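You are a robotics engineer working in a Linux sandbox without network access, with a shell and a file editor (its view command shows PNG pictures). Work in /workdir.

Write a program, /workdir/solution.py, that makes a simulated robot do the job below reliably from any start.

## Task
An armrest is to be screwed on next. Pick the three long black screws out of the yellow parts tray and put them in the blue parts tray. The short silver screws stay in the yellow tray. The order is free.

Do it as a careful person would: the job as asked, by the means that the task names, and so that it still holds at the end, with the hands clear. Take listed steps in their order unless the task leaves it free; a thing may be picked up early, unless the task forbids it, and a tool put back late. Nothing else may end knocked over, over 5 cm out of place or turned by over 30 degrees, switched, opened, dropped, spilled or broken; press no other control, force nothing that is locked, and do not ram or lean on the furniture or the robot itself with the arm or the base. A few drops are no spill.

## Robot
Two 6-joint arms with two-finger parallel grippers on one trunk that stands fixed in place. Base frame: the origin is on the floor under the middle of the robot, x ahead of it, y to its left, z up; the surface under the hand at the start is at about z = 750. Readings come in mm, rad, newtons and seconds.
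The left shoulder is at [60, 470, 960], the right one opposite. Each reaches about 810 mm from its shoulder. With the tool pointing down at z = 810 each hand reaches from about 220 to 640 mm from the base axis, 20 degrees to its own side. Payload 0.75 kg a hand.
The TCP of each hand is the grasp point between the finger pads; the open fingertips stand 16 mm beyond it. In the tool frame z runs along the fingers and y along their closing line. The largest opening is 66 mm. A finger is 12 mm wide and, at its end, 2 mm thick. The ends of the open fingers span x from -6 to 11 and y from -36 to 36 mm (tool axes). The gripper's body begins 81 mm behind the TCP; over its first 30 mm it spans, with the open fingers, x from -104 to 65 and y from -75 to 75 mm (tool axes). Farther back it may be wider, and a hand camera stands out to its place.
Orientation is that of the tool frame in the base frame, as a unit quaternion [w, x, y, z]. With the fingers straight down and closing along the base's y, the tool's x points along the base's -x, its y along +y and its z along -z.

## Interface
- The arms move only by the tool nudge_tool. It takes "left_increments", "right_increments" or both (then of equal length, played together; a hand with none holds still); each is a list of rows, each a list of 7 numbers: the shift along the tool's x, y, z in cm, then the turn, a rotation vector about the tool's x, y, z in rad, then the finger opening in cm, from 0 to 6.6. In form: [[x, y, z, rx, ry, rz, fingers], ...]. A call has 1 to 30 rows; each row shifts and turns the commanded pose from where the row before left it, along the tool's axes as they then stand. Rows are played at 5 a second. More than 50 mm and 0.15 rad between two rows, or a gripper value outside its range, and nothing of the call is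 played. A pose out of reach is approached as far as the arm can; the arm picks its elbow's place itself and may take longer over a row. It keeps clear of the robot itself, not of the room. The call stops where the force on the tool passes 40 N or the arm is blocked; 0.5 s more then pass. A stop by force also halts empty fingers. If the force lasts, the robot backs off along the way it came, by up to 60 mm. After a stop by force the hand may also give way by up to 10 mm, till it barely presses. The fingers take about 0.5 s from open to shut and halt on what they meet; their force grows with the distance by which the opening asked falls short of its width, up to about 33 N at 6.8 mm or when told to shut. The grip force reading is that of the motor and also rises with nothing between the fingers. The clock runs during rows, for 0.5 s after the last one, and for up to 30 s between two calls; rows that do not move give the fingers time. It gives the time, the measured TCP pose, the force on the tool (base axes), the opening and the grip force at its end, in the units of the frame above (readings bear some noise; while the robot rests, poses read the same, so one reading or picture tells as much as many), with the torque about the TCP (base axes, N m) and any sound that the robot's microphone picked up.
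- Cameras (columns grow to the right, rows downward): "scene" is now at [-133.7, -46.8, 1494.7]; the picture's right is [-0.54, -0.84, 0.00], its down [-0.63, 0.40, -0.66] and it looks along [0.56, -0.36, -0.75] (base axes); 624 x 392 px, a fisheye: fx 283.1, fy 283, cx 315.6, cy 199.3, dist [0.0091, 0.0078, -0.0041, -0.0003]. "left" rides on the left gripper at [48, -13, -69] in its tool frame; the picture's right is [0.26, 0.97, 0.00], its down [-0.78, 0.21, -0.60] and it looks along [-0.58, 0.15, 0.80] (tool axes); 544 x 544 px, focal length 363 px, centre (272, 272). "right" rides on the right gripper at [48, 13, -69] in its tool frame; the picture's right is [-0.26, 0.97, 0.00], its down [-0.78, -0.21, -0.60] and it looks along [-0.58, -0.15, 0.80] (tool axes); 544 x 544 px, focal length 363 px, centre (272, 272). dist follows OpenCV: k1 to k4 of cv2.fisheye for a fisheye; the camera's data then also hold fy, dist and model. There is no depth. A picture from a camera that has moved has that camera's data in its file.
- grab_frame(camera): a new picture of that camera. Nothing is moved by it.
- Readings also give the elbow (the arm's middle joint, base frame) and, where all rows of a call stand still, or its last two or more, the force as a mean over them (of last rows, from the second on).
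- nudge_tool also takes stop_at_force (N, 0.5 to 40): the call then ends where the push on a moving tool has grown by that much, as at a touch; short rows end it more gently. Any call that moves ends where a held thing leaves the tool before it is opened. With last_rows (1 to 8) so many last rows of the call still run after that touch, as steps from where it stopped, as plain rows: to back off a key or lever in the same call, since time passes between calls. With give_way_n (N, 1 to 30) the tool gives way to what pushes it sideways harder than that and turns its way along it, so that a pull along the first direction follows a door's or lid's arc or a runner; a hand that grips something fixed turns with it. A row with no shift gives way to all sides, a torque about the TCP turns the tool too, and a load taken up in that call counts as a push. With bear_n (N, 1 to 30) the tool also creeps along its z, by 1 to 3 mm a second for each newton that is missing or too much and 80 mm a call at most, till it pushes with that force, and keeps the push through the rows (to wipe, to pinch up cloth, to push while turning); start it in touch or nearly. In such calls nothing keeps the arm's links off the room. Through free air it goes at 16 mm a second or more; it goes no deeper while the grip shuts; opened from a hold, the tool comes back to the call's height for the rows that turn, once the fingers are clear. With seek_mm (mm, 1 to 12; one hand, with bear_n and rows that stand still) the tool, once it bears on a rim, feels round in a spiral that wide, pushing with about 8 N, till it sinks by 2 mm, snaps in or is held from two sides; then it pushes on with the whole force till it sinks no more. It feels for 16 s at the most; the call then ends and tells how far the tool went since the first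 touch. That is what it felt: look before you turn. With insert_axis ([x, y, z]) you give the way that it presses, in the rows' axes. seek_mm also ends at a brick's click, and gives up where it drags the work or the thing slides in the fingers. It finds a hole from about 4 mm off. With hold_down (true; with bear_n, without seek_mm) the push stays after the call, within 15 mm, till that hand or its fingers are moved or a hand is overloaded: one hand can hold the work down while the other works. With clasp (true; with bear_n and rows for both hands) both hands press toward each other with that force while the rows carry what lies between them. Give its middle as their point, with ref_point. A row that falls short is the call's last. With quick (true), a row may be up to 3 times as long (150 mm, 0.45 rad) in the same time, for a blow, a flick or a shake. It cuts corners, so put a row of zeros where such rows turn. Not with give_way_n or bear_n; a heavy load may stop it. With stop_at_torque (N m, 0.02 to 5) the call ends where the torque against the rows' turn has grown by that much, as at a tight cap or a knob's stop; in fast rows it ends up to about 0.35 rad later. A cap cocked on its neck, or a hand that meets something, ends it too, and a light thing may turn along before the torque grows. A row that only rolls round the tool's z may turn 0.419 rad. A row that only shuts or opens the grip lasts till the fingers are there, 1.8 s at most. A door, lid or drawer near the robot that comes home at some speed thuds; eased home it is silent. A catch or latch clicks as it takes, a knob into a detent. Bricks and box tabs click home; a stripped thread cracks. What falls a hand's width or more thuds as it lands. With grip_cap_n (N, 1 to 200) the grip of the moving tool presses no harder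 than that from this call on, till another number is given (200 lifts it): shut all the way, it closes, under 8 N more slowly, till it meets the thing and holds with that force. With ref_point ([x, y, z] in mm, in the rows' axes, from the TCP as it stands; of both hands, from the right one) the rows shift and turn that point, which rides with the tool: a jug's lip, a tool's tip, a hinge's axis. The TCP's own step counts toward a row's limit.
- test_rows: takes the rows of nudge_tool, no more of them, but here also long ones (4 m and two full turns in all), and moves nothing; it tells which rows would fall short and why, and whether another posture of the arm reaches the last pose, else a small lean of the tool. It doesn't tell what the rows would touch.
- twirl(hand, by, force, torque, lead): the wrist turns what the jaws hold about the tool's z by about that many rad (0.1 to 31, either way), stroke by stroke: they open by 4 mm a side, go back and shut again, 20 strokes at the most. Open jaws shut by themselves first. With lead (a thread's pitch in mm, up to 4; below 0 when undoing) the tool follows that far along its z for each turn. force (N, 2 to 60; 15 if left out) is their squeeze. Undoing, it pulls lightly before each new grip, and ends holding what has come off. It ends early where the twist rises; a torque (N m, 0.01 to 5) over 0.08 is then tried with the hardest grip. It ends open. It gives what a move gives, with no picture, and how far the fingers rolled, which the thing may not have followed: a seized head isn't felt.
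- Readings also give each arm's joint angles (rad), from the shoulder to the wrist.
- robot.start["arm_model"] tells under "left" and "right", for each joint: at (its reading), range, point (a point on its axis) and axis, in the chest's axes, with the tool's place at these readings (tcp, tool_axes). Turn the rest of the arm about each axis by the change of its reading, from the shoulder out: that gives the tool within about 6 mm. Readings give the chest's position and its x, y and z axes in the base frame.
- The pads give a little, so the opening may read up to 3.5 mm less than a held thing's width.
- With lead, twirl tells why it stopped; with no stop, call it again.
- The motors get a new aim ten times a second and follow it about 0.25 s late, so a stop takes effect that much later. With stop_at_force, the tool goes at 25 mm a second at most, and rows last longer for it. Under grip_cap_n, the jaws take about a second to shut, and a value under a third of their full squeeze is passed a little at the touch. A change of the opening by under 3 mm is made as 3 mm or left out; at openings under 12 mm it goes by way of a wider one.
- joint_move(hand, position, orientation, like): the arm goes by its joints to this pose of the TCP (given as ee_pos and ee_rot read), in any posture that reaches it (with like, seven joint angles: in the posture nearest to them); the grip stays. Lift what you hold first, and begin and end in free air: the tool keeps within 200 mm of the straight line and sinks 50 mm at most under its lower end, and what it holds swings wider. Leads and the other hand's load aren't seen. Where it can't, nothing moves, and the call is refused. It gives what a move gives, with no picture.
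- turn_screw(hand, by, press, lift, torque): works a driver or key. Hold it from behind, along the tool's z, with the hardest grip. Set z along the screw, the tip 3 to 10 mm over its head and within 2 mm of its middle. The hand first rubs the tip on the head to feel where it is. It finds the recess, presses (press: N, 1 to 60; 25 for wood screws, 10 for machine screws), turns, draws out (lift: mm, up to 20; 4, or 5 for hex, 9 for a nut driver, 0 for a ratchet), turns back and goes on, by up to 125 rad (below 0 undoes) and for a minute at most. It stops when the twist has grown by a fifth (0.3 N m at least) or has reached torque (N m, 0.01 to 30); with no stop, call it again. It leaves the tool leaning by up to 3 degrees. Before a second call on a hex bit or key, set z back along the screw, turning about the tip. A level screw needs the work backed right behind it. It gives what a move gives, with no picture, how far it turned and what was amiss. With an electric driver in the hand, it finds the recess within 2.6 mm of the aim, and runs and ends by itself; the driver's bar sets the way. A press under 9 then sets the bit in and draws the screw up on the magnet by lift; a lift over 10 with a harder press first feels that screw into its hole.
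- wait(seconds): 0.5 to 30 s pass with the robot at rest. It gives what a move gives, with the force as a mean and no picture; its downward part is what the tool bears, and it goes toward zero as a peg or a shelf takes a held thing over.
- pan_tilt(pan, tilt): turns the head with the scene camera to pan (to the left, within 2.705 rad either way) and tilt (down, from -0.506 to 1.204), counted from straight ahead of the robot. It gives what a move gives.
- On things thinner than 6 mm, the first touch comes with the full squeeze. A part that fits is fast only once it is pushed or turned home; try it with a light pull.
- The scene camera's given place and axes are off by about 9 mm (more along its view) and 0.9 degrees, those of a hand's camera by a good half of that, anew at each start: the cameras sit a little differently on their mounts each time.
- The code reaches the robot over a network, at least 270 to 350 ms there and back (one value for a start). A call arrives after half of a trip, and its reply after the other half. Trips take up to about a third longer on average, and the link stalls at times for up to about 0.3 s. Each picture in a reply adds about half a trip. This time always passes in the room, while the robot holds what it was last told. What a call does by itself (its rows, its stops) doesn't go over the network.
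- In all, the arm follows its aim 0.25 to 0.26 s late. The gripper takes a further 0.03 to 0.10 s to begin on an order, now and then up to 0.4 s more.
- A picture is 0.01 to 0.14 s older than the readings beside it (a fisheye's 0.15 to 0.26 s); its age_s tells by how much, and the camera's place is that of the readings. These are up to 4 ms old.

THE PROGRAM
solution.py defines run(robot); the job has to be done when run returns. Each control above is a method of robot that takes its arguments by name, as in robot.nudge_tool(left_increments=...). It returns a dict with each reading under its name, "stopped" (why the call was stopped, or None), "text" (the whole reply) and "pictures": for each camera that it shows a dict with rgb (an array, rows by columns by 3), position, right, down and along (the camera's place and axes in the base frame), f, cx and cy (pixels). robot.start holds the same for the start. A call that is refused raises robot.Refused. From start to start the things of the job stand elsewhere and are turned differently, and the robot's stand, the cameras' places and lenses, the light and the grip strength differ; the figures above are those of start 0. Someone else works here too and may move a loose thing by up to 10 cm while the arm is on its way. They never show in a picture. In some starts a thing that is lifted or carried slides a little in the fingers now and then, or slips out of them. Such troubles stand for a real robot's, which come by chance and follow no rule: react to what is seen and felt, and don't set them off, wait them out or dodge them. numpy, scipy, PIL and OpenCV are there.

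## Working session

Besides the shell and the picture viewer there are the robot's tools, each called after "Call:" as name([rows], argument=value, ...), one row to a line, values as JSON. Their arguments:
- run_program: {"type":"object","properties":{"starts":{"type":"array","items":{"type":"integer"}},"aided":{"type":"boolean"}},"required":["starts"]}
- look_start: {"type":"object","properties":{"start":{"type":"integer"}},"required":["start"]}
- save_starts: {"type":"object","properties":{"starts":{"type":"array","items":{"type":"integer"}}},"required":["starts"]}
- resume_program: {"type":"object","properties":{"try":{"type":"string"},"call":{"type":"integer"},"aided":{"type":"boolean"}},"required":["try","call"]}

Start 0 reads:
time_s: 0.0
left_ee_pos: [286.8, 39.2, 1038.2]
left_ee_rot: [-0.004, 0.001, 1.0, 0.006]
left_ft_force: [0.4, 0.5, -0.4]
left_ft_torque: [0.02, -0.03, -0.01]
left_grip_width: 66.1
left_gripper_force: 0.1
left_joint angles: [1.086, 0.485, 0.0, 0.951, 0.002, 1.721, 1.084]
left_elbow: [150.0, 299.9, 1197.8]
right_ee_pos: [478.9, -347.6, 996.7]
right_ee_rot: [-0.006, -0.001, 1.0, -0.003]
right_ft_force: [-0.9, -0.1, -0.7]
right_ft_torque: [0.01, -0.01, 0.01]
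right_grip_width: 66.1
right_gripper_force: 0.1
right_joint angles: [0.284, 0.283, 0.0, 1.405, -0.002, 1.468, 0.283]
right_elbow: [195.0, -429.9, 1230.9]
chest position: [-0.1, -0.0, 959.9]
chest axes: [[1.0, 0.0, 0.0], [0.0, 1.0, 0.0], [0.0, 0.0, 1.0]]
head pan, tilt: [-0.569, 0.845]
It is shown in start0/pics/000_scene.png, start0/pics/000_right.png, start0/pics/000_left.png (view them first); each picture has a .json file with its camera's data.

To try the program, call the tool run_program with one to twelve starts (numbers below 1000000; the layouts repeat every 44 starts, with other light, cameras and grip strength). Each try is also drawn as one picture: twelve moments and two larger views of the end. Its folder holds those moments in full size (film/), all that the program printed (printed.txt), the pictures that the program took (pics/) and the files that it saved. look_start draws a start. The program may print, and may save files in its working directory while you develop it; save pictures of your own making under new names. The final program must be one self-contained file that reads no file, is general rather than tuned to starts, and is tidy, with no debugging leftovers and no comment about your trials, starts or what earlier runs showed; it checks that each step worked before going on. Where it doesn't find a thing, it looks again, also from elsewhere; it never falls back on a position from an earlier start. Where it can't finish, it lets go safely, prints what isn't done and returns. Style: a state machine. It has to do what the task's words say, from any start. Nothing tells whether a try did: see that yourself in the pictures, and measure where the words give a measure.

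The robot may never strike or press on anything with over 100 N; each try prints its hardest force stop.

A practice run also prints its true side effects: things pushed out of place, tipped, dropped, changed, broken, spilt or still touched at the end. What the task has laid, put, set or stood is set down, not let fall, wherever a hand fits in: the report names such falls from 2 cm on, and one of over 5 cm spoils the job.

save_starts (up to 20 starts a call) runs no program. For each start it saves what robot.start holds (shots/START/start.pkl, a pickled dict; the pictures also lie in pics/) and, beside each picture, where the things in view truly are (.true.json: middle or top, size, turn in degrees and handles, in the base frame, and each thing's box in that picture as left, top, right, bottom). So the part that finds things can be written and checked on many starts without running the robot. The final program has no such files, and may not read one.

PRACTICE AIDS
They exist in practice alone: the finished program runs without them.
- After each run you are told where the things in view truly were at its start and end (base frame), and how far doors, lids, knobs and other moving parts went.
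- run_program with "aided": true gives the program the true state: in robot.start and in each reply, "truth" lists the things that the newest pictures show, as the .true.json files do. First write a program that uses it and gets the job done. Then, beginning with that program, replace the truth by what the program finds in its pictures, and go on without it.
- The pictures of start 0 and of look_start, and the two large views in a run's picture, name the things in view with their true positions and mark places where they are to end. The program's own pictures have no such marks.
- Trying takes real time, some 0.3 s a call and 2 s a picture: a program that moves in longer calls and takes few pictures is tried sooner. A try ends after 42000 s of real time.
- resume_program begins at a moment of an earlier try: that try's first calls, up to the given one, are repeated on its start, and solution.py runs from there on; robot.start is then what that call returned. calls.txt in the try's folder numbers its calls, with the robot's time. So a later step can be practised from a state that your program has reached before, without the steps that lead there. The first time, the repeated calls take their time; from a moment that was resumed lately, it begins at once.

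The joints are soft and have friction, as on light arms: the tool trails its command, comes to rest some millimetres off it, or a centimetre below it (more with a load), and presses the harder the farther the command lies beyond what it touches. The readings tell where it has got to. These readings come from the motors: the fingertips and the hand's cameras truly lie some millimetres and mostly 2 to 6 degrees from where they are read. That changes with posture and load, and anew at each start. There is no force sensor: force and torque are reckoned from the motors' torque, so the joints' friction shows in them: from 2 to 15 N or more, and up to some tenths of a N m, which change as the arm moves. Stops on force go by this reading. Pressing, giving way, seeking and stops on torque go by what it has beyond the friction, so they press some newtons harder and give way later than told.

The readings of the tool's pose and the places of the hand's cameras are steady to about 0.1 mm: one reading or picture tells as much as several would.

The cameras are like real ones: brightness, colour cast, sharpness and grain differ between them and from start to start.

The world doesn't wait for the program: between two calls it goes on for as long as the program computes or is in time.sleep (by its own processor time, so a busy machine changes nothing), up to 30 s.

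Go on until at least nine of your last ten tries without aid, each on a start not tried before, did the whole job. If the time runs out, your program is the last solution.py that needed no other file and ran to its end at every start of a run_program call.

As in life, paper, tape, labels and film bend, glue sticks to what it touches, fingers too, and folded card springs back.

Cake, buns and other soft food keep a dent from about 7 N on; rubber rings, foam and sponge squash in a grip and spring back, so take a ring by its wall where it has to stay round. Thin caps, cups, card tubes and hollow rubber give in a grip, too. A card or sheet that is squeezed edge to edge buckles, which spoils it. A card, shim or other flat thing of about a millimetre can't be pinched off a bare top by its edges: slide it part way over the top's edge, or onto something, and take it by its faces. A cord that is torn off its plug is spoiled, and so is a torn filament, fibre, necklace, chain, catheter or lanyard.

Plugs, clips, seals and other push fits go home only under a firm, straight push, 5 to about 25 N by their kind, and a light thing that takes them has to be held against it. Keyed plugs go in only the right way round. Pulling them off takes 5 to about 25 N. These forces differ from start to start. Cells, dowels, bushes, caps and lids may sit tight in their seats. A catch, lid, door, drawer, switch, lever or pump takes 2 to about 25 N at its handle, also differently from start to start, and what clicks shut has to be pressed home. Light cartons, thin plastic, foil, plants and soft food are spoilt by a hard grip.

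```bash
cd /workdir; ls -laR . | head -50; for f in start0/pics/*.json; do echo $f; cat $f; echo; done; python3 -V; nproc; free -g
```

```text
.:
total 16
drwxr-xr-x  4 agent agent 4096 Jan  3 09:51 .
drwxr-xr-x 22 root  root  4096 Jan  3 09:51 ..
drwxr-xr-x  2 agent agent 4096 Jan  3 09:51 pics
drwxr-xr-x  3 agent agent 4096 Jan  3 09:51 start0

./pics:
total 8
drwxr-xr-x 2 agent agent 4096 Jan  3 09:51 .
drwxr-xr-x 4 agent agent 4096 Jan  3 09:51 ..

./start0:
total 12
drwxr-xr-x 3 agent agent 4096 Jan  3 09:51 .
drwxr-xr-x 4 agent agent 4096 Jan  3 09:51 ..
drwxr-xr-x 2 agent agent 4096 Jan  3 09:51 pics

./start0/pics:
total 1256
drwxr-xr-x 2 agent agent   4096 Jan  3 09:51 .
drwxr-xr-x 3 agent agent   4096 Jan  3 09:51 ..
-rw-r--r-- 1 agent agent    195 Jan  1  1970 000_left.json
-rw-r--r-- 1 agent agent 534293 Jan  1  1970 000_left.png
-rw-r--r-- 1 agent agent    198 Jan  1  1970 000_right.json
-rw-r--r-- 1 agent agent 360409 Jan  1  1970 000_right.png
-rw-r--r-- 1 agent agent    273 Jan  1  1970 000_scene.json
-rw-r--r-- 1 agent agent 366669 Jan  1  1970 000_scene.png
start0/pics/000_left.json
{"position": [240.1, 25.9, 1108.7], "right": [-0.2549, 0.9669, 0.0155], "down": [0.7807, 0.1963, 0.5933], "along": [0.5707, 0.1634, -0.8048], "f": 363.1, "cx": 272.0, "cy": 272.0, "age_s": 0.022}
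start0/pics/000_right.json
{"position": [431.3, -332.8, 1065.7], "right": [0.2547, 0.967, -0.0073], "down": [0.7829, -0.2018, 0.5886], "along": [0.5677, -0.1556, -0.8085], "f": 363.1, "cx": 272.0, "cy": 272.0, "age_s": 0.032}
start0/pics/000_scene.json
{"position": [-133.7, -46.8, 1494.7], "right": [-0.5382, -0.8428, 0.0], "down": [-0.6299, 0.4022, -0.6644], "along": [0.56, -0.3576, -0.7474], "f": 283.1, "cx": 315.6, "cy": 199.3, "fy": 283.0, "dist": [0.0091, 0.0078, -0.0041, -0.0003], "model": "fisheye", "age_s": 0.215}
Python 3.13.15
2
               total        used        free      shared  buff/cache   available
Mem:               3           0           3           0           0           3
Swap:              0           0           0
```

View /workdir/start0/pics/000_scene.png

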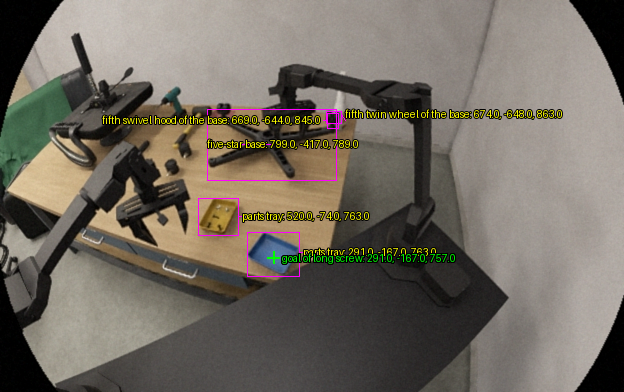

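View /workdir/start0/pics/000_right.png

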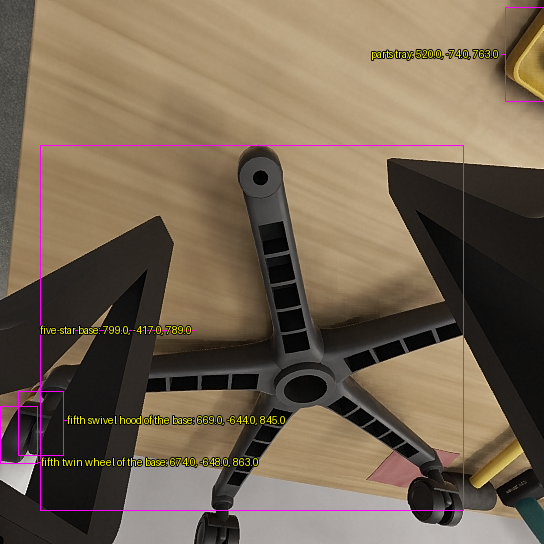

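View /workdir/start0/pics/000_left.png

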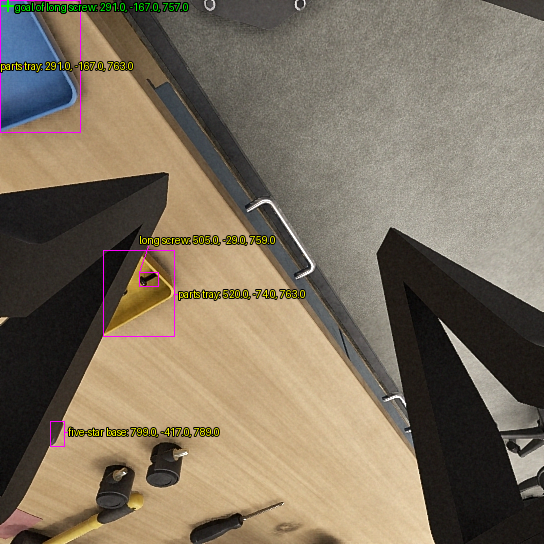

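Call:
save_starts(starts=[0,1,2,3,4,5,6,7,8,9,10,11,12,13,14,15,16,17,18,19])

```text
shots/0: start.pkl, pics/000_scene.true.json, pics/000_right.true.json, pics/000_left.true.json
shots/1: start.pkl, pics/000_scene.true.json, pics/000_right.true.json, pics/000_left.true.json
shots/2: start.pkl, pics/000_scene.true.json, pics/000_right.true.json, pics/000_left.true.json
shots/3: start.pkl, pics/000_scene.true.json, pics/000_right.true.json, pics/000_left.true.json
shots/4: start.pkl, pics/000_scene.true.json, pics/000_right.true.json, pics/000_left.true.json
shots/5: start.pkl, pics/000_scene.true.json, pics/000_right.true.json, pics/000_left.true.json
shots/6: start.pkl, pics/000_scene.true.json, pics/000_right.true.json, pics/000_left.true.json
shots/7: start.pkl, pics/000_scene.true.json, pics/000_right.true.json, pics/000_left.true.json
shots/8: start.pkl, pics/000_scene.true.json, pics/000_right.true.json, pics/000_left.true.json
shots/9: start.pkl, pics/000_scene.true.json, pics/000_right.true.json, pics/000_left.true.json
shots/10: start.pkl, pics/000_scene.true.json, pics/000_right.true.json, pics/000_left.true.json
shots/11: start.pkl, pics/000_scene.true.json, pics/000_right.true.json, pics/000_left.true.json
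shots/12: start.pkl, pics/000_scene.true.json, pics/000_right.true.json, pics/000_left.true.json
shots/13: start.pkl, pics/000_scene.true.json, pics/000_right.true.json, pics/000_left.true.json
shots/14: start.pkl, pics/000_scene.true.json, pics/000_right.true.json, pics/000_left.true.json
shots/15: start.pkl, pics/000_scene.true.json, pics/000_right.true.json, pics/000_left.true.json
shots/16: start.pkl, pics/000_scene.true.json, pics/000_right.true.json, pics/000_left.true.json
shots/17: start.pkl, pics/000_scene.true.json, pics/000_right.true.json, pics/000_left.true.json
shots/18: start.pkl, pics/000_scene.true.json, pics/000_right.true.json, pics/000_left.true.json
shots/19: start.pkl, pics/000_scene.true.json, pics/000_right.true.json, pics/000_left.true.json
```

```bash
cd /workdir; ls -R shots/0; for f in shots/0/pics/*.true.json; do echo $f; cat $f; echo; done; python3 -c "
import pickle
d=pickle.load(open('shots/0/start.pkl','rb'))
for k,v in d.items():
    if k=='pictures':
        for c,p in v.items(): print(c,{kk:(vv.shape if kk=='rgb' else vv) for kk,vv in p.items()})
    else: print(k,repr(v))
"; pip list 2>/dev/null
```

```text
shots/0:
pics
start.pkl

shots/0/pics:
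000_left.json
000_left.png
000_left.true.json
000_right.json
000_right.png
000_right.true.json
000_scene.json
000_scene.png
000_scene.true.json
shots/0/pics/000_left.true.json
{"time_s": 0.0, "things": [{"name": "long screw", "centre": [505.0, -29.0, 759.0], "size": [13.0, 13.0, 24.0], "yaw": -108.0, "tilt": 80, "foot_top_z": [749.0, 769.0], "box": [139, 272, 158, 286]}, {"name": "parts tray", "centre": [291.0, -167.0, 763.0], "size": [130.0, 100.0, 26.0], "yaw": -149.0, "tilt": 0, "foot_top_z": [750.0, 776.0], "box": [0, 0, 80, 132]}, {"name": "parts tray", "centre": [520.0, -74.0, 763.0], "size": [130.0, 100.0, 26.0], "yaw": -45.0, "tilt": 0, "foot_top_z": [750.0, 776.0], "box": [103, 250, 174, 336]}, {"name": "five-star base", "centre": [799.0, -417.0, 789.0], "size": [512.0, 535.0, 79.0], "yaw": -45.0, "tilt": 0, "foot_top_z": [750.0, 829.0], "box": [50, 421, 64, 446]}, {"name": "fifth twin wheel of the base", "centre": [674.0, -648.0, 863.0], "moves": "turns", "axis": [0.71, 0.71, 0.0], "pivot": [674.0, -648.0, 863.0], "now": -0.0, "shut_open": [0.0, 360.0]}, {"name": "fifth swivel hood of the base", "centre": [669.0, -644.0, 845.0], "moves": "turns", "axis": [0.0, 0.0, 1.0], "pivot": [661.0, -636.0, 829.0], "now": -0.0, "shut_open": [0.0, 360.0]}]}
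shots/0/pics/000_right.true.json
{"time_s": 0.0, "things": [{"name": "long screw", "centre": [505.0, -29.0, 759.0], "size": [13.0, 13.0, 24.0], "yaw": -108.0, "tilt": 80, "foot_top_z": [749.0, 769.0]}, {"name": "parts tray", "centre": [291.0, -167.0, 763.0], "size": [130.0, 100.0, 26.0], "yaw": -149.0, "tilt": 0, "foot_top_z": [750.0, 776.0]}, {"name": "parts tray", "centre": [520.0, -74.0, 763.0], "size": [130.0, 100.0, 26.0], "yaw": -45.0, "tilt": 0, "foot_top_z": [750.0, 776.0], "box": [505, 7, 544, 101]}, {"name": "five-star base", "centre": [799.0, -417.0, 789.0], "size": [512.0, 535.0, 79.0], "yaw": -45.0, "tilt": 0, "foot_top_z": [750.0, 829.0], "box": [40, 145, 463, 510]}, {"name": "fifth twin wheel of the base", "centre": [674.0, -648.0, 863.0], "moves": "turns", "axis": [0.71, 0.71, 0.0], "pivot": [674.0, -648.0, 863.0], "now": -0.0, "shut_open": [0.0, 360.0], "box": [0, 406, 37, 463]}, {"name": "fifth swivel hood of the base", "centre": [669.0, -644.0, 845.0], "moves": "turns", "axis": [0.0, 0.0, 1.0], "pivot": [661.0, -636.0, 829.0], "now": -0.0, "shut_open": [0.0, 360.0], "box": [18, 391, 63, 455]}]}
shots/0/pics/000_scene.true.json
{"time_s": 0.0, "things": [{"name": "long screw", "centre": [505.0, -29.0, 759.0], "size": [13.0, 13.0, 24.0], "yaw": -108.0, "tilt": 80, "foot_top_z": [749.0, 769.0]}, {"name": "parts tray", "centre": [291.0, -167.0, 763.0], "size": [130.0, 100.0, 26.0], "yaw": -149.0, "tilt": 0, "foot_top_z": [750.0, 776.0], "box": [247, 232, 299, 276]}, {"name": "parts tray", "centre": [520.0, -74.0, 763.0], "size": [130.0, 100.0, 26.0], "yaw": -45.0, "tilt": 0, "foot_top_z": [750.0, 776.0], "box": [198, 198, 238, 235]}, {"name": "five-star base", "centre": [799.0, -417.0, 789.0], "size": [512.0, 535.0, 79.0], "yaw": -45.0, "tilt": 0, "foot_top_z":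 [750.0, 829.0], "box": [207, 109, 336, 180]}, {"name": "fifth twin wheel of the base", "centre": [674.0, -648.0, 863.0], "moves": "turns", "axis": [0.71, 0.71, 0.0], "pivot": [674.0, -648.0, 863.0], "now": -0.0, "shut_open": [0.0, 360.0], "box": [326, 111, 341, 123]}, {"name": "fifth swivel hood of the base", "centre": [669.0, -644.0, 845.0], "moves": "turns", "axis": [0.0, 0.0, 1.0], "pivot": [661.0, -636.0, 829.0], "now": -0.0, "shut_open": [0.0, 360.0], "box": [327, 113, 338, 128]}]}
stopped None
text 'time_s: 0.0\nleft_ee_pos: [286.8, 39.2, 1038.2]\nleft_ee_rot: [-0.004, 0.001, 1.0, 0.006]\nleft_ft_force: [0.4, 0.5, -0.4]\nleft_ft_torque: [0.02, -0.03, -0.01]\nleft_grip_width: 66.1\nleft_gripper_force: 0.1\nleft_joint angles: [1.086, 0.485, 0.0, 0.951, 0.002, 1.721, 1.084]\nleft_elbow: [150.0, 299.9, 1197.8]\nright_ee_pos: [478.9, -347.6, 996.7]\nright_ee_rot: [-0.006, -0.001, 1.0, -0.003]\nright_ft_force: [-0.9, -0.1, -0.7]\nright_ft_torque: [0.01, -0.01, 0.01]\nright_grip_width: 66.1\nright_gripper_force: 0.1\nright_joint angles: [0.284, 0.283, 0.0, 1.405, -0.002, 1.468, 0.283]\nright_elbow: [195.0, -429.9, 1230.9]\nchest position: [-0.1, -0.0, 959.9]\nchest axes: [[1.0, 0.0, 0.0], [0.0, 1.0, 0.0], [0.0, 0.0, 1.0]]\nhead pan, tilt: [-0.569, 0.845]'
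time_s 0.0
left_ee_pos [286.8, 39.2, 1038.2]
left_ee_rot [-0.004, 0.001, 1.0, 0.006]
left_ft_force [0.4, 0.5, -0.4]
left_ft_torque [0.02, -0.03, -0.01]
left_grip_width 66.1
left_gripper_force 0.1
left_joint angles [1.086, 0.485, 0.0, 0.951, 0.002, 1.721, 1.084]
left_elbow [150.0, 299.9, 1197.8]
right_ee_pos [478.9, -347.6, 996.7]
right_ee_rot [-0.006, -0.001, 1.0, -0.003]
right_ft_force [-0.9, -0.1, -0.7]
right_ft_torque [0.01, -0.01, 0.01]
right_grip_width 66.1
right_gripper_force 0.1
right_joint angles [0.284, 0.283, 0.0, 1.405, -0.002, 1.468, 0.283]
right_elbow [195.0, -429.9, 1230.9]
chest position [-0.1, -0.0, 959.9]
chest axes [[1.0, 0.0, 0.0], [0.0, 1.0, 0.0], [0.0, 0.0, 1.0]]
head pan, tilt [-0.569, 0.845]
scene {'position': array([-133.7,  -46.8, 1494.7]), 'right': array([-0.5382, -0.8428,  0.    ]), 'down': array([-0.6299,  0.4022, -0.6644]), 'along': array([ 0.56  , -0.3576, -0.7474]), 'f': 283.1, 'cx': 315.6, 'cy': 199.3, 'fy': 283.0, 'dist': array([ 0.0091,  0.0078, -0.0041, -0.0003]), 'model': 'fisheye', 'age_s': 0.215, 'rgb': (392, 624, 3)}
right {'position': array([ 431.3, -332.8, 1065.7]), 'right': array([ 0.2547,  0.967 , -0.0073]), 'down': array([ 0.7829, -0.2018,  0.5886]), 'along': array([ 0.5677, -0.1556, -0.8085]), 'f': 363.1, 'cx': 272.0, 'cy': 272.0, 'age_s': 0.032, 'rgb': (544, 544, 3)}
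left {'position': array([ 240.1,   25.9, 1108.7]), 'right': array([-0.2549,  0.9669,  0.0155]), 'down': array([0.7807, 0.1963, 0.5933]), 'along': array([ 0.5707,  0.1634, -0.8048]), 'f': 363.1, 'cx': 272.0, 'cy': 272.0, 'age_s': 0.022, 'rgb': (544, 544, 3)}
arm_model {'left': {'at': [1.08542, 0.48468, 0.0, 0.95155, 0.00192, 1.72037, 1.08333], 'range': [[-3.05433, 3.05433], [-1.81514, 1.22173], [0.0, 0.0], [0.03491, 3.10669], [-3.05433, 3.05433], [-1.8326, 2.19911], [-3.05433, 3.05433]], 'point': [[60.0, 470.0, -48.1], [60.0, 470.0, 0.0], [60.0, 470.0, 0.0], [149.8, 299.8, 237.7], [242.3, 124.5, 264.5], [288.5, 36.8, 277.9], [287.6, 38.1, 173.2]], 'axis': [[0.0, 0.0, -1.0], [0.8845, 0.4666, 0.0], [0.0, 0.0, 0.0], [0.8845, 0.4666, 0.0], [-0.4624, 0.8765, -0.1341], [0.8846, 0.4664, -0.0019], [0.0088, -0.0125, 0.9999]], 'slides': [False, False, False, False, False, False, False], 'tcp': [286.8, 39.3, 78.2], 'tool_axes': [[-1.0, 0.0015, 0.008], [0.0016, 0.9999, 0.0125], [-0.008, 0.0125, -0.9999]]}, 'right': {'at': [0.28484, 0.28344, 0.0, 1.40412, -0.00209, 1.46747, 0.28344], 'range': [[-3.05433, 3.05433], [-1.81514, 1.22173], [0.0, 0.0], [0.03491, 3.10669], [-3.05433, 3.05433], [-1.8326, 2.19911], [-3.05433, 3.05433]], 'point': [[60.0, -470.0, -48.0], [60.0, -470.0, 0.0], [60.0, -470.0, 0.0], [195.4, -430.4, 271.4], [386.0, -374.5, 248.1], [481.3, -346.6, 236.4], [480.0, -347.2, 131.7]], 'axis': [[0.0, 0.0, 1.0], [-0.2811, 0.9597, 0.0], [0.0, 0.0, 0.0], [-0.2811, 0.9597, 0.0], [0.9532, 0.2792, -0.1165], [-0.2813, 0.9596, -0.002], [-0.0123, -0.0057, -0.9999]], 'slides': [False, False, False, False, False, False, False], 'tcp': [478.9, -347.7, 36.7], 'tool_axes': [[-0.9999, -0.0009, 0.0115], [-0.001, 1.0, -0.0057], [-0.0115, -0.0057, -0.9999]]}}
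```

Call:
save_starts(starts=[20,21,22,23,24,25,26,27,28,29,30,31,32,33,34,35,36,37,38,39])

```text
shots/20: start.pkl, pics/000_scene.true.json, pics/000_right.true.json, pics/000_left.true.json
shots/21: start.pkl, pics/000_scene.true.json, pics/000_right.true.json, pics/000_left.true.json
shots/22: start.pkl, pics/000_scene.true.json, pics/000_right.true.json, pics/000_left.true.json
shots/23: start.pkl, pics/000_scene.true.json, pics/000_right.true.json, pics/000_left.true.json
shots/24: start.pkl, pics/000_scene.true.json, pics/000_right.true.json, pics/000_left.true.json
shots/25: start.pkl, pics/000_scene.true.json, pics/000_right.true.json, pics/000_left.true.json
shots/26: start.pkl, pics/000_scene.true.json, pics/000_right.true.json, pics/000_left.true.json
shots/27: start.pkl, pics/000_scene.true.json, pics/000_right.true.json, pics/000_left.true.json
shots/28: start.pkl, pics/000_scene.true.json, pics/000_right.true.json, pics/000_left.true.json
shots/29: start.pkl, pics/000_scene.true.json, pics/000_right.true.json, pics/000_left.true.json
shots/30: start.pkl, pics/000_scene.true.json, pics/000_right.true.json, pics/000_left.true.json
shots/31: start.pkl, pics/000_scene.true.json, pics/000_right.true.json, pics/000_left.true.json
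shots/32: start.pkl, pics/000_scene.true.json, pics/000_right.true.json, pics/000_left.true.json
shots/33: start.pkl, pics/000_scene.true.json, pics/000_right.true.json, pics/000_left.true.json
shots/34: start.pkl, pics/000_scene.true.json, pics/000_right.true.json, pics/000_left.true.json
shots/35: start.pkl, pics/000_scene.true.json, pics/000_right.true.json, pics/000_left.true.json
shots/36: start.pkl, pics/000_scene.true.json, pics/000_right.true.json, pics/000_left.true.json
shots/37: start.pkl, pics/000_scene.true.json, pics/000_right.true.json, pics/000_left.true.json
shots/38: start.pkl, pics/000_scene.true.json, pics/000_right.true.json, pics/000_left.true.json
shots/39: start.pkl, pics/000_scene.true.json, pics/000_right.true.json, pics/000_left.true.json
```

```bash
cd /workdir; cat > dump.py <<'E'
import pickle, json, numpy as np
from PIL import Image
ims=[]
for s in range(40):
    d=pickle.load(open(f'shots/{s}/start.pkl','rb'))
    t=json.load(open(f'shots/{s}/pics/000_scene.true.json'))
    tr=[(x['name'][:5],x['centre'],x.get('yaw'),x.get('tilt')) for x in t['things'] if x['name'] in('parts tray',) or 'screw' in x['name']]
    print(s,d['left_ee_pos'],d['right_ee_pos'],d['head pan, tilt'],d['chest position'],tr)
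    ims.append(d['pictures']['scene']['rgb'])
for k in range(0,40,12):
    sub=ims[k:k+12]
    while len(sub)<12: sub.append(np.zeros_like(ims[0]))
    Image.fromarray(np.vstack([np.hstack(sub[i:i+3]) for i in range(0,12,3)])).save(f'm{k}.png')
E
python3 dump.py; python3 -c "import cv2,scipy,numpy;print(cv2.__version__,scipy.__version__,numpy.__version__)"; python3 -c "import torch" ; python3 -c "import sklearn"; python3 -c "import matplotlib"; which gcc
```

```text
0 [286.8, 39.2, 1038.2] [478.9, -347.6, 996.7] [-0.569, 0.845] [-0.1, -0.0, 959.9] [('long ', [505.0, -29.0, 759.0], -108.0, 80), ('parts', [291.0, -167.0, 763.0], -149.0, 0), ('parts', [520.0, -74.0, 763.0], -45.0, 0)]
1 [317.9, 156.4, 1048.0] [368.2, -198.1, 1016.0] [-0.337, 1.201] [0.1, -0.0, 960.1] [('parts', [392.0, -81.0, 763.0], -157.0, 0), ('long ', [480.0, 16.0, 759.0], -61.0, 80), ('parts', [525.0, 2.0, 763.0], -45.0, 0)]
2 [339.2, 101.2, 999.4] [321.3, -149.4, 1020.0] [-0.606, 1.056] [-0.0, 0.0, 959.8] [('long ', [558.0, 10.0, 759.0], -108.0, 80), ('parts', [460.0, -132.0, 763.0], -153.0, 0), ('long ', [579.0, -26.0, 759.0], -14.0, 80), ('parts', [573.0, -35.0, 763.0], -45.0, 0), ('short', [589.0, -72.0, 759.0], -138.0, 75), ('short', [615.0, -49.0, 759.0], 175.0, 75)]
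3 [309.7, 733.7, 1016.1] [330.5, -126.5, 1008.7] [-0.372, 0.942] [-0.0, 0.1, 960.0] [('parts', [426.0, -180.0, 763.0], -119.0, 0), ('parts', [608.0, 85.0, 763.0], -45.0, 0)]
4 [269.1, 108.8, 1061.6] [368.2, -199.4, 1025.9] [-0.284, 0.67] [0.0, -0.3, 960.0] [('long ', [493.0, 30.0, 759.0], -108.0, 80), ('parts', [409.0, -103.0, 763.0], -25.0, 0), ('long ', [463.0, -1.0, 759.0], -61.0, 80), ('long ', [514.0, -6.0, 759.0], -14.0, 80), ('short', [524.0, -52.0, 759.0], -138.0, 75), ('parts', [508.0, -16.0, 763.0], -45.0, 0), ('short', [550.0, -29.0, 759.0], 175.0, 75)]
5 [337.9, 105.5, 981.6] [326.1, -137.8, 997.2] [-0.651, 0.88] [-0.1, 0.1, 960.1] [('long ', [574.0, -6.0, 759.0], -108.0, 80), ('parts', [409.0, -92.0, 763.0], -66.0, 0), ('long ', [543.0, -37.0, 759.0], -61.0, 80), ('long ', [595.0, -41.0, 759.0], -14.0, 80), ('parts', [588.0, -51.0, 763.0], -45.0, 0), ('short', [605.0, -87.0, 759.0], -138.0, 75), ('short', [631.0, -65.0, 759.0], 175.0, 75)]
6 [368.9, 196.9, 982.4] [328.4, -132.3, 1005.9] [-0.346, 1.183] [-0.0, 0.1, 960.2] [('parts', [406.0, -57.0, 763.0], 138.0, 0), ('long ', [462.0, 45.0, 759.0], -61.0, 80), ('parts', [507.0, 30.0, 763.0], -45.0, 0)]
7 [280.7, 74.2, 1065.0] [321.3, -149.8, 1057.2] [0.115, 1.201] [0.0, 0.2, 960.0] [('long ', [456.0, -7.0, 759.0], -108.0, 80), ('parts', [298.0, -87.0, 763.0], 116.0, 0), ('long ', [426.0, -38.0, 759.0], -61.0, 80), ('long ', [478.0, -43.0, 759.0], -14.0, 80), ('short', [488.0, -89.0, 759.0], -138.0, 75), ('parts', [471.0, -52.0, 763.0], -45.0, 0), ('short', [513.0, -66.0, 759.0], 175.0, 75)]
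8 [372.3, 190.9, 1019.4] [314.1, -162.4, 1035.2] [0.126, 0.483] [0.0, -0.0, 960.0] [('long ', [542.0, 96.0, 759.0], -108.0, 80), ('parts', [479.0, -167.0, 763.0], -1.0, 0), ('long ', [512.0, 65.0, 759.0], -61.0, 80), ('long ', [564.0, 61.0, 759.0], -14.0, 80), ('parts', [557.0, 51.0, 763.0], -45.0, 0), ('short', [599.0, 37.0, 759.0], 175.0, 75)]
9 [357.8, 216.6, 999.0] [349.5, -58.3, 1016.4] [0.131, 0.606] [0.0, 0.1, 960.0] [('long ', [428.0, 168.0, 759.0], -63.0, 80), ('parts', [526.0, -143.0, 763.0], -77.0, 0), ('long ', [428.0, 124.0, 759.0], -16.0, 80), ('long ', [468.0, 157.0, 759.0], 31.0, 80), ('parts', [470.0, 146.0, 763.0], 0.0, 0), ('short', [510.0, 166.0, 759.0], -140.0, 75), ('short', [507.0, 132.0, 759.0], -93.0, 75)]
10 [337.4, 247.5, 1053.4] [288.4, -26.6, 1010.9] [0.529, 0.489] [0.1, -0.1, 959.9] [('long ', [670.0, 207.0, 759.0], -108.0, 80), ('parts', [474.0, -14.0, 763.0], -110.0, 0), ('long ', [639.0, 176.0, 759.0], -61.0, 80), ('long ', [691.0, 171.0, 759.0], -14.0, 80)]
11 [345.9, 77.9, 1020.9] [319.3, -153.1, 1034.2] [-0.274, 1.201] [0.0, -0.1, 960.0] [('long ', [456.0, -7.0, 759.0], -108.0, 80), ('parts', [361.0, -137.0, 763.0], 51.0, 0), ('long ', [426.0, -38.0, 759.0], -61.0, 80), ('parts', [471.0, -52.0, 763.0], -45.0, 0), ('short', [488.0, -89.0, 759.0], -138.0, 75)]
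12 [313.0, 166.3, 1052.5] [341.9, -90.4, 985.4] [0.201, 0.908] [-0.1, -0.2, 959.8] [('long ', [586.0, 123.0, 759.0], -108.0, 80), ('parts', [474.0, -113.0, 763.0], -96.0, 0), ('long ', [556.0, 92.0, 759.0], -61.0, 80), ('long ', [608.0, 88.0, 759.0], -14.0, 80), ('parts', [601.0, 78.0, 763.0], -45.0, 0), ('short', [643.0, 64.0, 759.0], 175.0, 75)]
13 [309.2, 173.4, 1084.9] [322.1, -147.1, 1014.8] [0.0, 1.026] [-0.1, -0.1, 960.0] [('long ', [474.0, 94.0, 759.0], -108.0, 80), ('parts', [431.0, -90.0, 763.0], -144.0, 0), ('long ', [444.0, 63.0, 759.0], -61.0, 80), ('short', [505.0, 13.0, 759.0], -138.0, 75), ('parts', [489.0, 49.0, 763.0], -45.0, 0)]
14 [319.0, 727.8, 1070.3] [334.0, -116.2, 985.6] [-0.12, 1.178] [0.0, 0.0, 960.0] [('parts', [400.0, -184.0, 763.0], -111.0, 0), ('short', [604.0, 27.0, 759.0], -138.0, 75), ('parts', [587.0, 64.0, 763.0], -45.0, 0)]
15 [342.3, 90.2, 1012.2] [362.0, -208.8, 1008.2] [0.346, 0.878] [-0.2, -0.1, 960.1] [('long ', [567.0, 1.0, 759.0], -108.0, 80), ('parts', [411.0, -107.0, 763.0], 16.0, 0), ('long ', [537.0, -30.0, 759.0], -61.0, 80), ('long ', [589.0, -35.0, 759.0], -14.0, 80), ('short', [599.0, -81.0, 759.0], -138.0, 75), ('parts', [582.0, -45.0, 763.0], -45.0, 0), ('short', [624.0, -58.0, 759.0], 175.0, 75)]
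16 [279.3, 78.5, 1056.8] [320.5, -151.5, 1030.0] [-0.248, 1.201] [-0.2, 0.1, 960.0] [('long ', [460.0, -3.0, 759.0], -108.0, 80), ('parts', [286.0, -88.0, 763.0], 177.0, 0), ('long ', [482.0, -39.0, 759.0], -14.0, 80), ('short', [492.0, -84.0, 759.0], -138.0, 75), ('parts', [475.0, -48.0, 763.0], -45.0, 0), ('short', [517.0, -62.0, 759.0], 175.0, 75)]
17 [328.6, 133.1, 1059.6] [328.5, -131.4, 1052.7] [-0.339, 0.754] [0.2, 0.1, 959.9] [('long ', [547.0, 84.0, 759.0], -108.0, 80), ('parts', [418.0, -155.0, 763.0], -158.0, 0), ('long ', [517.0, 53.0, 759.0], -61.0, 80), ('long ', [569.0, 49.0, 759.0], -14.0, 80), ('parts', [562.0, 39.0, 763.0], -45.0, 0), ('short', [579.0, 3.0, 759.0], -138.0, 75), ('short', [604.0, 25.0, 759.0], 175.0, 75)]
18 [344.4, 238.6, 1055.7] [284.0, -60.4, 1088.2] [0.159, 1.031] [-0.1, 0.1, 960.0] [('long ', [443.0, 124.0, 759.0], -108.0, 80), ('parts', [344.0, -103.0, 763.0], -158.0, 0), ('long ', [413.0, 94.0, 759.0], -61.0, 80), ('parts', [458.0, 79.0, 763.0], -45.0, 0), ('short', [500.0, 65.0, 759.0], 175.0, 75), ('short', [475.0, 43.0, 759.0], -138.0, 75)]
19 [331.9, 123.6, 1046.5] [305.8, -178.8, 1072.2] [-0.616, 1.161] [0.0, -0.1, 959.8] [('long ', [546.0, 22.0, 759.0], -108.0, 80), ('parts', [407.0, -97.0, 763.0], 76.0, 0), ('long ', [567.0, -14.0, 759.0], -14.0, 80), ('parts', [561.0, -23.0, 763.0], -45.0, 0), ('short', [577.0, -60.0, 759.0], -138.0, 75), ('short', [603.0, -37.0, 759.0], 175.0, 75)]
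20 [337.1, 247.6, 1083.9] [340.2, -97.5, 1018.8] [0.463, 1.201] [-0.2, -0.0, 960.0] [('parts', [416.0, -31.0, 763.0], -92.0, 0), ('long ', [489.0, 89.0, 759.0], -61.0, 80), ('parts', [534.0, 74.0, 763.0], -45.0, 0)]
21 [316.9, 157.9, 1035.6] [324.5, -141.0, 1002.3] [-0.01, 0.962] [0.0, -0.1, 959.9] [('long ', [559.0, 80.0, 759.0], -108.0, 80), ('parts', [487.0, -134.0, 763.0], -151.0, 0), ('long ', [580.0, 44.0, 759.0], -14.0, 80), ('short', [590.0, -1.0, 759.0], -138.0, 75), ('parts', [573.0, 35.0, 763.0], -45.0, 0)]
22 [334.0, 118.3, 1020.4] [307.8, -175.8, 1058.3] [-0.323, 1.028] [0.1, 0.1, 960.1] [('long ', [584.0, -16.0, 759.0], -108.0, 80), ('parts', [354.0, -103.0, 763.0], 5.0, 0), ('long ', [554.0, -47.0, 759.0], -61.0, 80), ('long ', [606.0, -52.0, 759.0], -14.0, 80), ('parts', [599.0, -62.0, 763.0], -45.0, 0), ('short', [616.0, -98.0, 759.0], -138.0, 75), ('short', [641.0, -75.0, 759.0], 175.0, 75)]
23 [342.6, 240.8, 1034.2] [274.2, -92.6, 1068.9] [0.284, 0.506] [-0.2, 0.0, 960.0] [('long ', [660.0, 197.0, 759.0], -108.0, 80), ('parts', [469.0, -98.0, 763.0], -113.0, 0), ('long ', [630.0, 166.0, 759.0], -61.0, 80), ('long ', [681.0, 161.0, 759.0], -14.0, 80), ('parts', [675.0, 151.0, 763.0], -45.0, 0)]
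24 [341.3, 94.2, 989.2] [322.2, -147.4, 1021.0] [-0.333, 0.716] [-0.1, -0.1, 959.9] [('long ', [473.0, 24.0, 759.0], -108.0, 80), ('parts', [352.0, -160.0, 763.0], -131.0, 0), ('long ', [443.0, -7.0, 759.0], -61.0, 80), ('parts', [488.0, -21.0, 763.0], -45.0, 0), ('short', [505.0, -57.0, 759.0], -138.0, 75), ('short', [530.0, -35.0, 759.0], 175.0, 75)]
25 [342.0, 93.1, 1043.8] [261.7, -126.1, 1071.7] [-0.038, 0.778] [-0.1, 0.0, 960.1] [('parts', [330.0, -86.0, 763.0], 115.0, 0), ('long ', [431.0, -33.0, 759.0], -61.0, 80), ('long ', [483.0, -38.0, 759.0], -14.0, 80), ('parts', [476.0, -47.0, 763.0], -45.0, 0), ('short', [493.0, -84.0, 759.0], -138.0, 75), ('short', [518.0, -61.0, 759.0], 175.0, 75)]
26 [309.3, 173.9, 1057.7] [340.4, -95.1, 1023.9] [0.546, 1.201] [-0.1, 0.0, 959.9] [('long ', [624.0, 161.0, 759.0], -108.0, 80), ('parts', [410.0, 48.0, 763.0], 63.0, 0), ('long ', [594.0, 130.0, 759.0], -61.0, 80), ('long ', [646.0, 125.0, 759.0], -14.0, 80), ('short', [656.0, 80.0, 759.0], -138.0, 75), ('parts', [639.0, 116.0, 763.0], -45.0, 0)]
27 [260.3, 127.5, 1078.4] [279.9, -76.1, 1046.3] [-0.098, 0.908] [-0.0, 0.0, 960.0] [('long ', [579.0, 116.0, 759.0], -108.0, 80), ('parts', [380.0, -12.0, 763.0], 137.0, 0), ('long ', [549.0, 85.0, 759.0], -61.0, 80), ('long ', [601.0, 80.0, 759.0], -14.0, 80), ('short', [611.0, 35.0, 759.0], -138.0, 75), ('parts', [594.0, 71.0, 763.0], -45.0, 0)]
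28 [347.4, 69.8, 1007.1] [431.1, -253.8, 999.1] [-0.63, 0.965] [-0.1, -0.0, 960.0] [('long ', [557.0, -60.0, 759.0], -108.0, 80), ('parts', [431.0, -194.0, 763.0], 53.0, 0), ('long ', [527.0, -91.0, 759.0], -61.0, 80), ('parts', [572.0, -105.0, 763.0], -45.0, 0)]
29 [321.5, 149.8, 1046.0] [281.1, -72.9, 1059.0] [-0.045, 0.935] [0.1, 0.0, 959.9] [('long ', [583.0, 120.0, 759.0], -108.0, 80), ('parts', [512.0, -55.0, 763.0], -177.0, 0), ('long ', [552.0, 89.0, 759.0], -61.0, 80), ('long ', [604.0, 84.0, 759.0], -14.0, 80), ('parts', [597.0, 74.0, 763.0], -45.0, 0), ('short', [614.0, 38.0, 759.0], -138.0, 75), ('short', [640.0, 61.0, 759.0], 175.0, 75)]
30 [276.4, 89.2, 1075.1] [374.7, -184.6, 1010.5] [0.536, 1.079] [-0.1, -0.1, 959.9] [('long ', [443.0, 54.0, 759.0], -108.0, 80), ('parts', [378.0, -105.0, 763.0], 43.0, 0), ('long ', [413.0, 23.0, 759.0], -61.0, 80), ('long ', [465.0, 18.0, 759.0], -14.0, 80), ('short', [475.0, -28.0, 759.0], -138.0, 75), ('parts', [458.0, 9.0, 763.0], -45.0, 0), ('short', [500.0, -5.0, 759.0], 175.0, 75)]
31 [284.0, 59.2, 1063.5] [263.5, -120.2, 1077.0] [0.26, 0.841] [0.1, 0.0, 959.9] [('long ', [481.0, 18.0, 759.0], -108.0, 80), ('parts', [394.0, -166.0, 763.0], -80.0, 0), ('long ', [451.0, -13.0, 759.0], -61.0, 80), ('long ', [502.0, -18.0, 759.0], -14.0, 80), ('parts', [496.0, -28.0, 763.0], -45.0, 0), ('short', [512.0, -64.0, 759.0], -138.0, 75), ('short', [538.0, -42.0, 759.0], 175.0, 75)]
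32 [359.1, 215.6, 1038.1] [334.4, -116.0, 985.4] [0.049, 0.466] [0.0, -0.1, 959.9] [('long ', [440.0, 102.0, 759.0], -63.0, 80), ('parts', [480.0, -65.0, 763.0], 161.0, 0), ('long ', [440.0, 58.0, 759.0], -16.0, 80), ('long ', [480.0, 91.0, 759.0], 31.0, 80), ('parts', [482.0, 80.0, 763.0], 0.0, 0), ('short', [522.0, 100.0, 759.0], -140.0, 75)]
33 [343.7, 85.0, 1009.1] [264.1, -120.0, 1077.7] [-0.396, 0.567] [0.1, -0.0, 960.1] [('long ', [545.0, 23.0, 759.0], -108.0, 80), ('parts', [391.0, -142.0, 763.0], 61.0, 0), ('long ', [515.0, -8.0, 759.0], -61.0, 80), ('long ', [567.0, -13.0, 759.0], -14.0, 80), ('parts', [560.0, -23.0, 763.0], -45.0, 0), ('short', [577.0, -59.0, 759.0], -138.0, 75), ('short', [602.0, -37.0, 759.0], 175.0, 75)]
34 [343.1, 85.6, 994.2] [323.8, -142.3, 1009.9] [-0.026, 0.77] [-0.1, -0.2, 960.1] [('long ', [545.0, 23.0, 759.0], -108.0, 80), ('parts', [410.0, -140.0, 763.0], -133.0, 0), ('long ', [566.0, -12.0, 759.0], -14.0, 80), ('parts', [559.0, -22.0, 763.0], -45.0, 0), ('short', [576.0, -58.0, 759.0], -138.0, 75), ('short', [602.0, -36.0, 759.0], 175.0, 75)]
35 [334.1, 117.8, 1025.8] [349.1, -229.8, 1080.7] [0.4, 1.189] [0.1, 0.0, 960.0] [('long ', [467.0, 4.0, 759.0], -108.0, 80), ('parts', [300.0, -96.0, 763.0], 12.0, 0), ('long ', [437.0, -27.0, 759.0], -61.0, 80), ('long ', [488.0, -32.0, 759.0], -14.0, 80), ('parts', [482.0, -42.0, 763.0], -45.0, 0), ('short', [498.0, -78.0, 759.0], -138.0, 75)]
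36 [319.0, 154.6, 1035.7] [275.6, -90.6, 1063.4] [-0.101, 1.201] [-0.2, -0.1, 960.1] [('long ', [475.0, 93.0, 759.0], -108.0, 80), ('parts', [297.0, -102.0, 763.0], 5.0, 0), ('long ', [444.0, 62.0, 759.0], -61.0, 80), ('long ', [496.0, 58.0, 759.0], -14.0, 80), ('parts', [489.0, 48.0, 763.0], -45.0, 0), ('short', [506.0, 12.0, 759.0], -138.0, 75), ('short', [532.0, 34.0, 759.0], 175.0, 75)]
37 [426.3, 304.2, 1008.8] [278.0, -82.3, 1067.4] [-0.393, 1.173] [-0.1, -0.1, 960.1] [('parts', [391.0, -2.0, 763.0], 164.0, 0), ('parts', [613.0, 90.0, 763.0], -45.0, 0), ('short', [655.0, 76.0, 759.0], 175.0, 75), ('short', [630.0, 54.0, 759.0], -138.0, 75)]
38 [310.0, 172.0, 1075.0] [281.3, -72.7, 1076.6] [0.368, 1.201] [-0.0, -0.1, 960.0] [('long ', [458.0, 110.0, 759.0], -108.0, 80), ('parts', [332.0, -70.0, 763.0], -156.0, 0), ('long ', [428.0, 79.0, 759.0], -61.0, 80), ('long ', [480.0, 74.0, 759.0], -14.0, 80), ('parts', [473.0, 64.0, 763.0], -45.0, 0), ('short', [515.0, 50.0, 759.0], 175.0, 75)]
39 [318.2, 155.4, 1037.9] [389.8, -149.5, 960.5] [-0.567, 0.67] [-0.1, 0.0, 960.0] [('parts', [436.0, -137.0, 763.0], -112.0, 0), ('long ', [487.0, 24.0, 759.0], -61.0, 80), ('parts', [532.0, 9.0, 763.0], -45.0, 0)]
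4.12.0 1.16.1 2.3.5Traceback (most recent call last):
  File "<string>", line 1, in <module>
    import torch
ModuleNotFoundError: No module named 'torch'
Traceback (most recent call last):
  File "<string>", line 1, in <module>
    import sklearn
ModuleNotFoundError: No module named 'sklearn'
Traceback (most recent call last):
  File "<string>", line 1, in <module>
    import matplotlib
ModuleNotFoundError: No module named 'matplotlib'
which: no gcc in (/usr/local/sbin:/usr/local/bin:/usr/sbin:/usr/bin:/sbin:/bin)
```

View /workdir/m0.png

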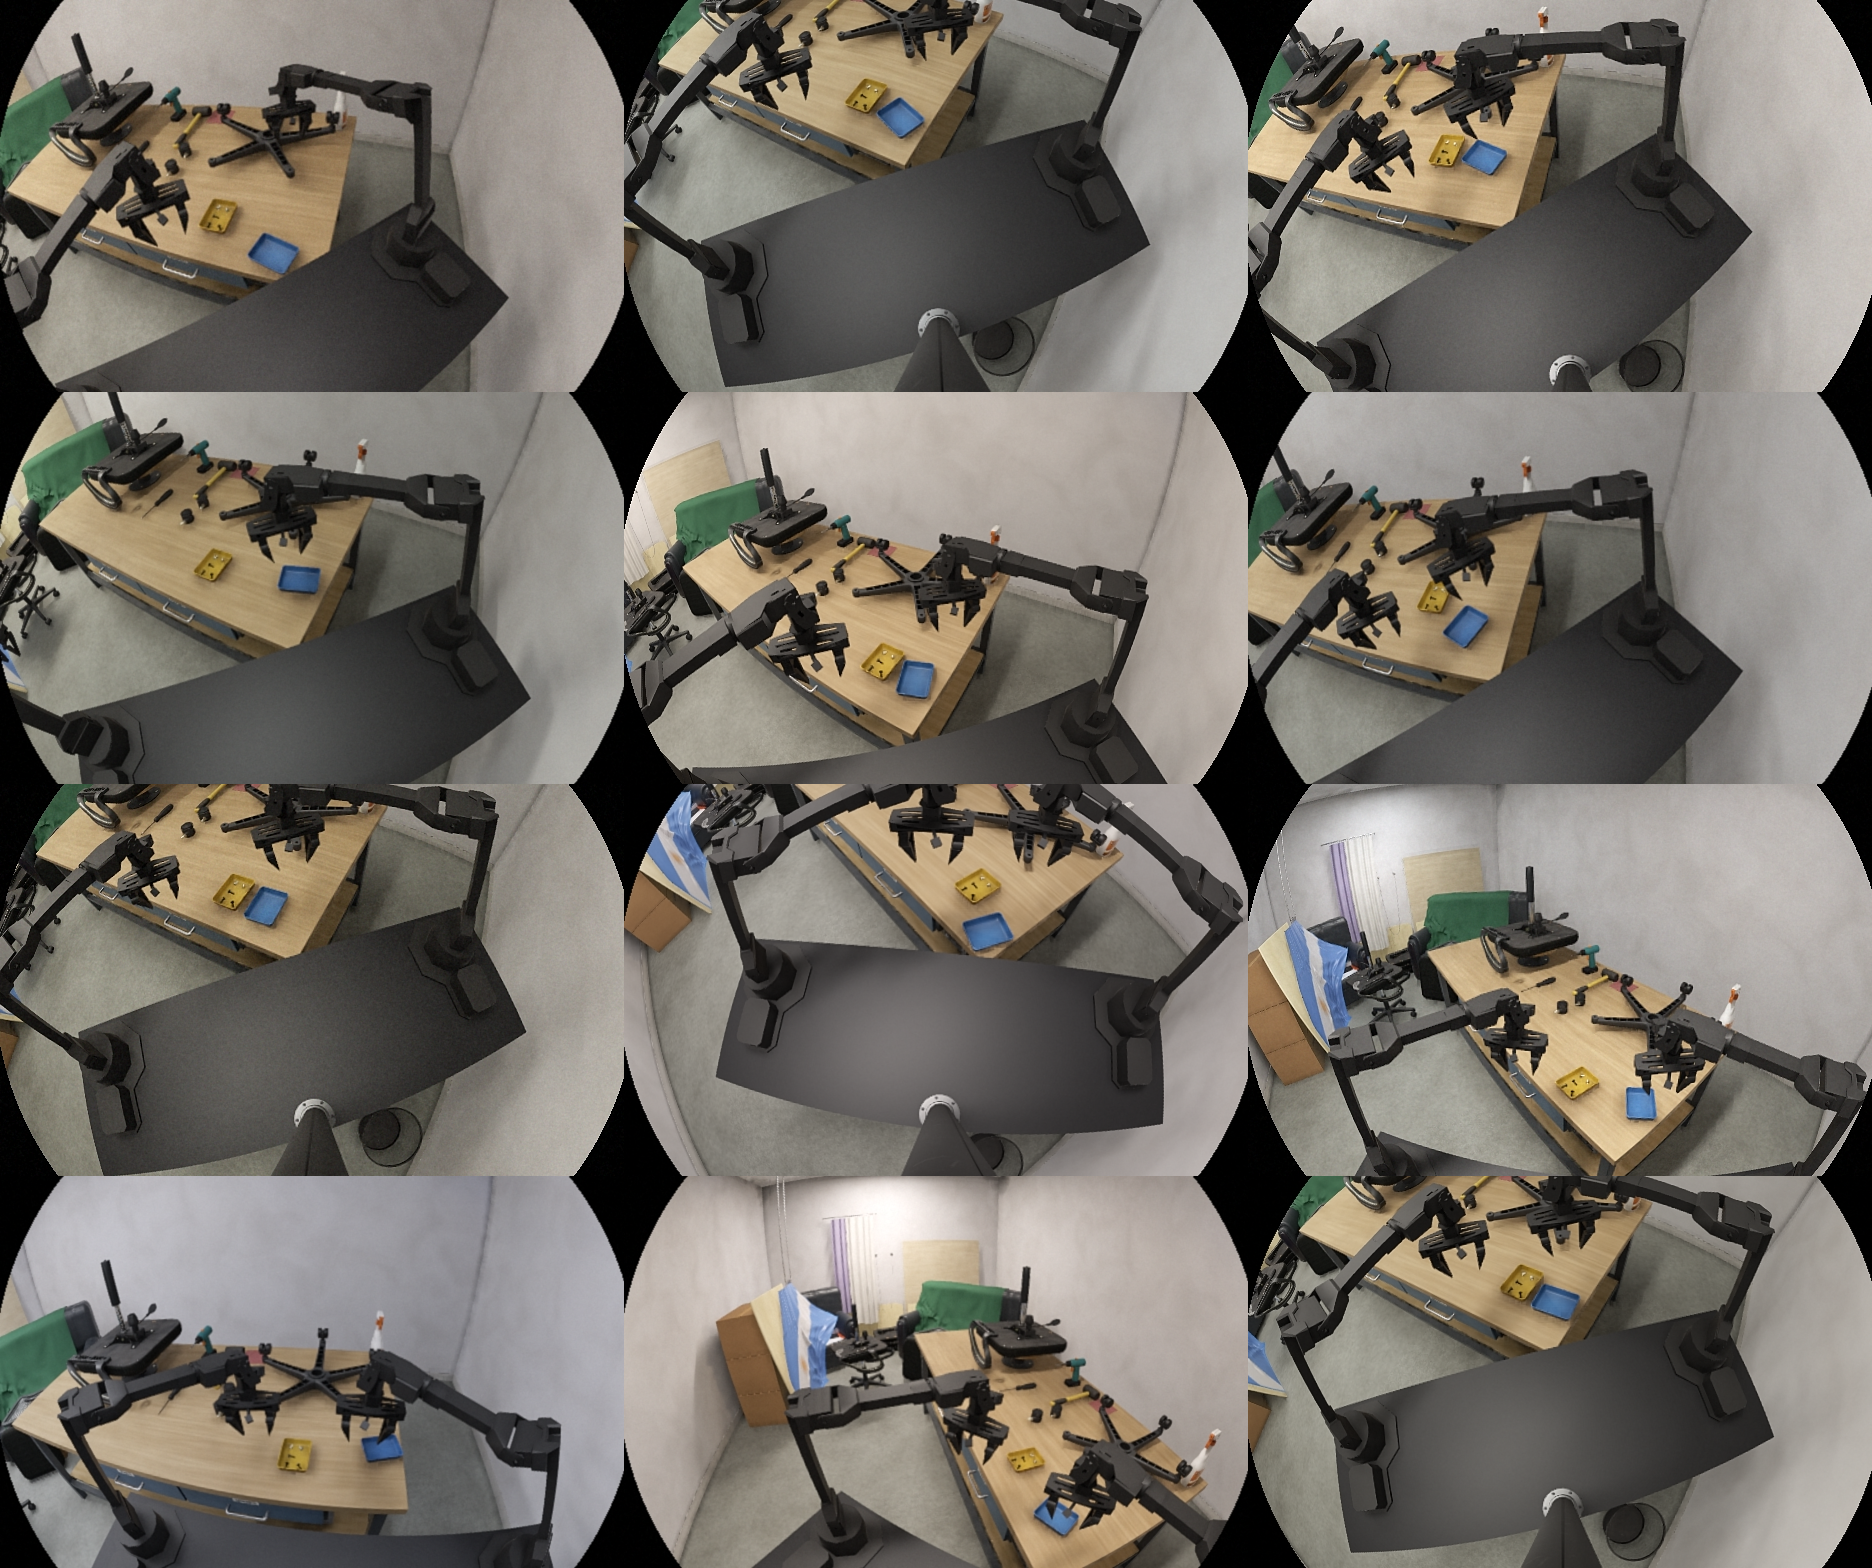

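Call:
save_starts(starts=[40,41,42,43,44,45])

```text
shots/40: start.pkl, pics/000_scene.true.json, pics/000_right.true.json, pics/000_left.true.json
shots/41: start.pkl, pics/000_scene.true.json, pics/000_right.true.json, pics/000_left.true.json
shots/42: start.pkl, pics/000_scene.true.json, pics/000_right.true.json, pics/000_left.true.json
shots/43: start.pkl, pics/000_scene.true.json, pics/000_right.true.json, pics/000_left.true.json
shots/44: start.pkl, pics/000_scene.true.json, pics/000_right.true.json, pics/000_left.true.json
shots/45: start.pkl, pics/000_scene.true.json, pics/000_right.true.json, pics/000_left.true.json
```

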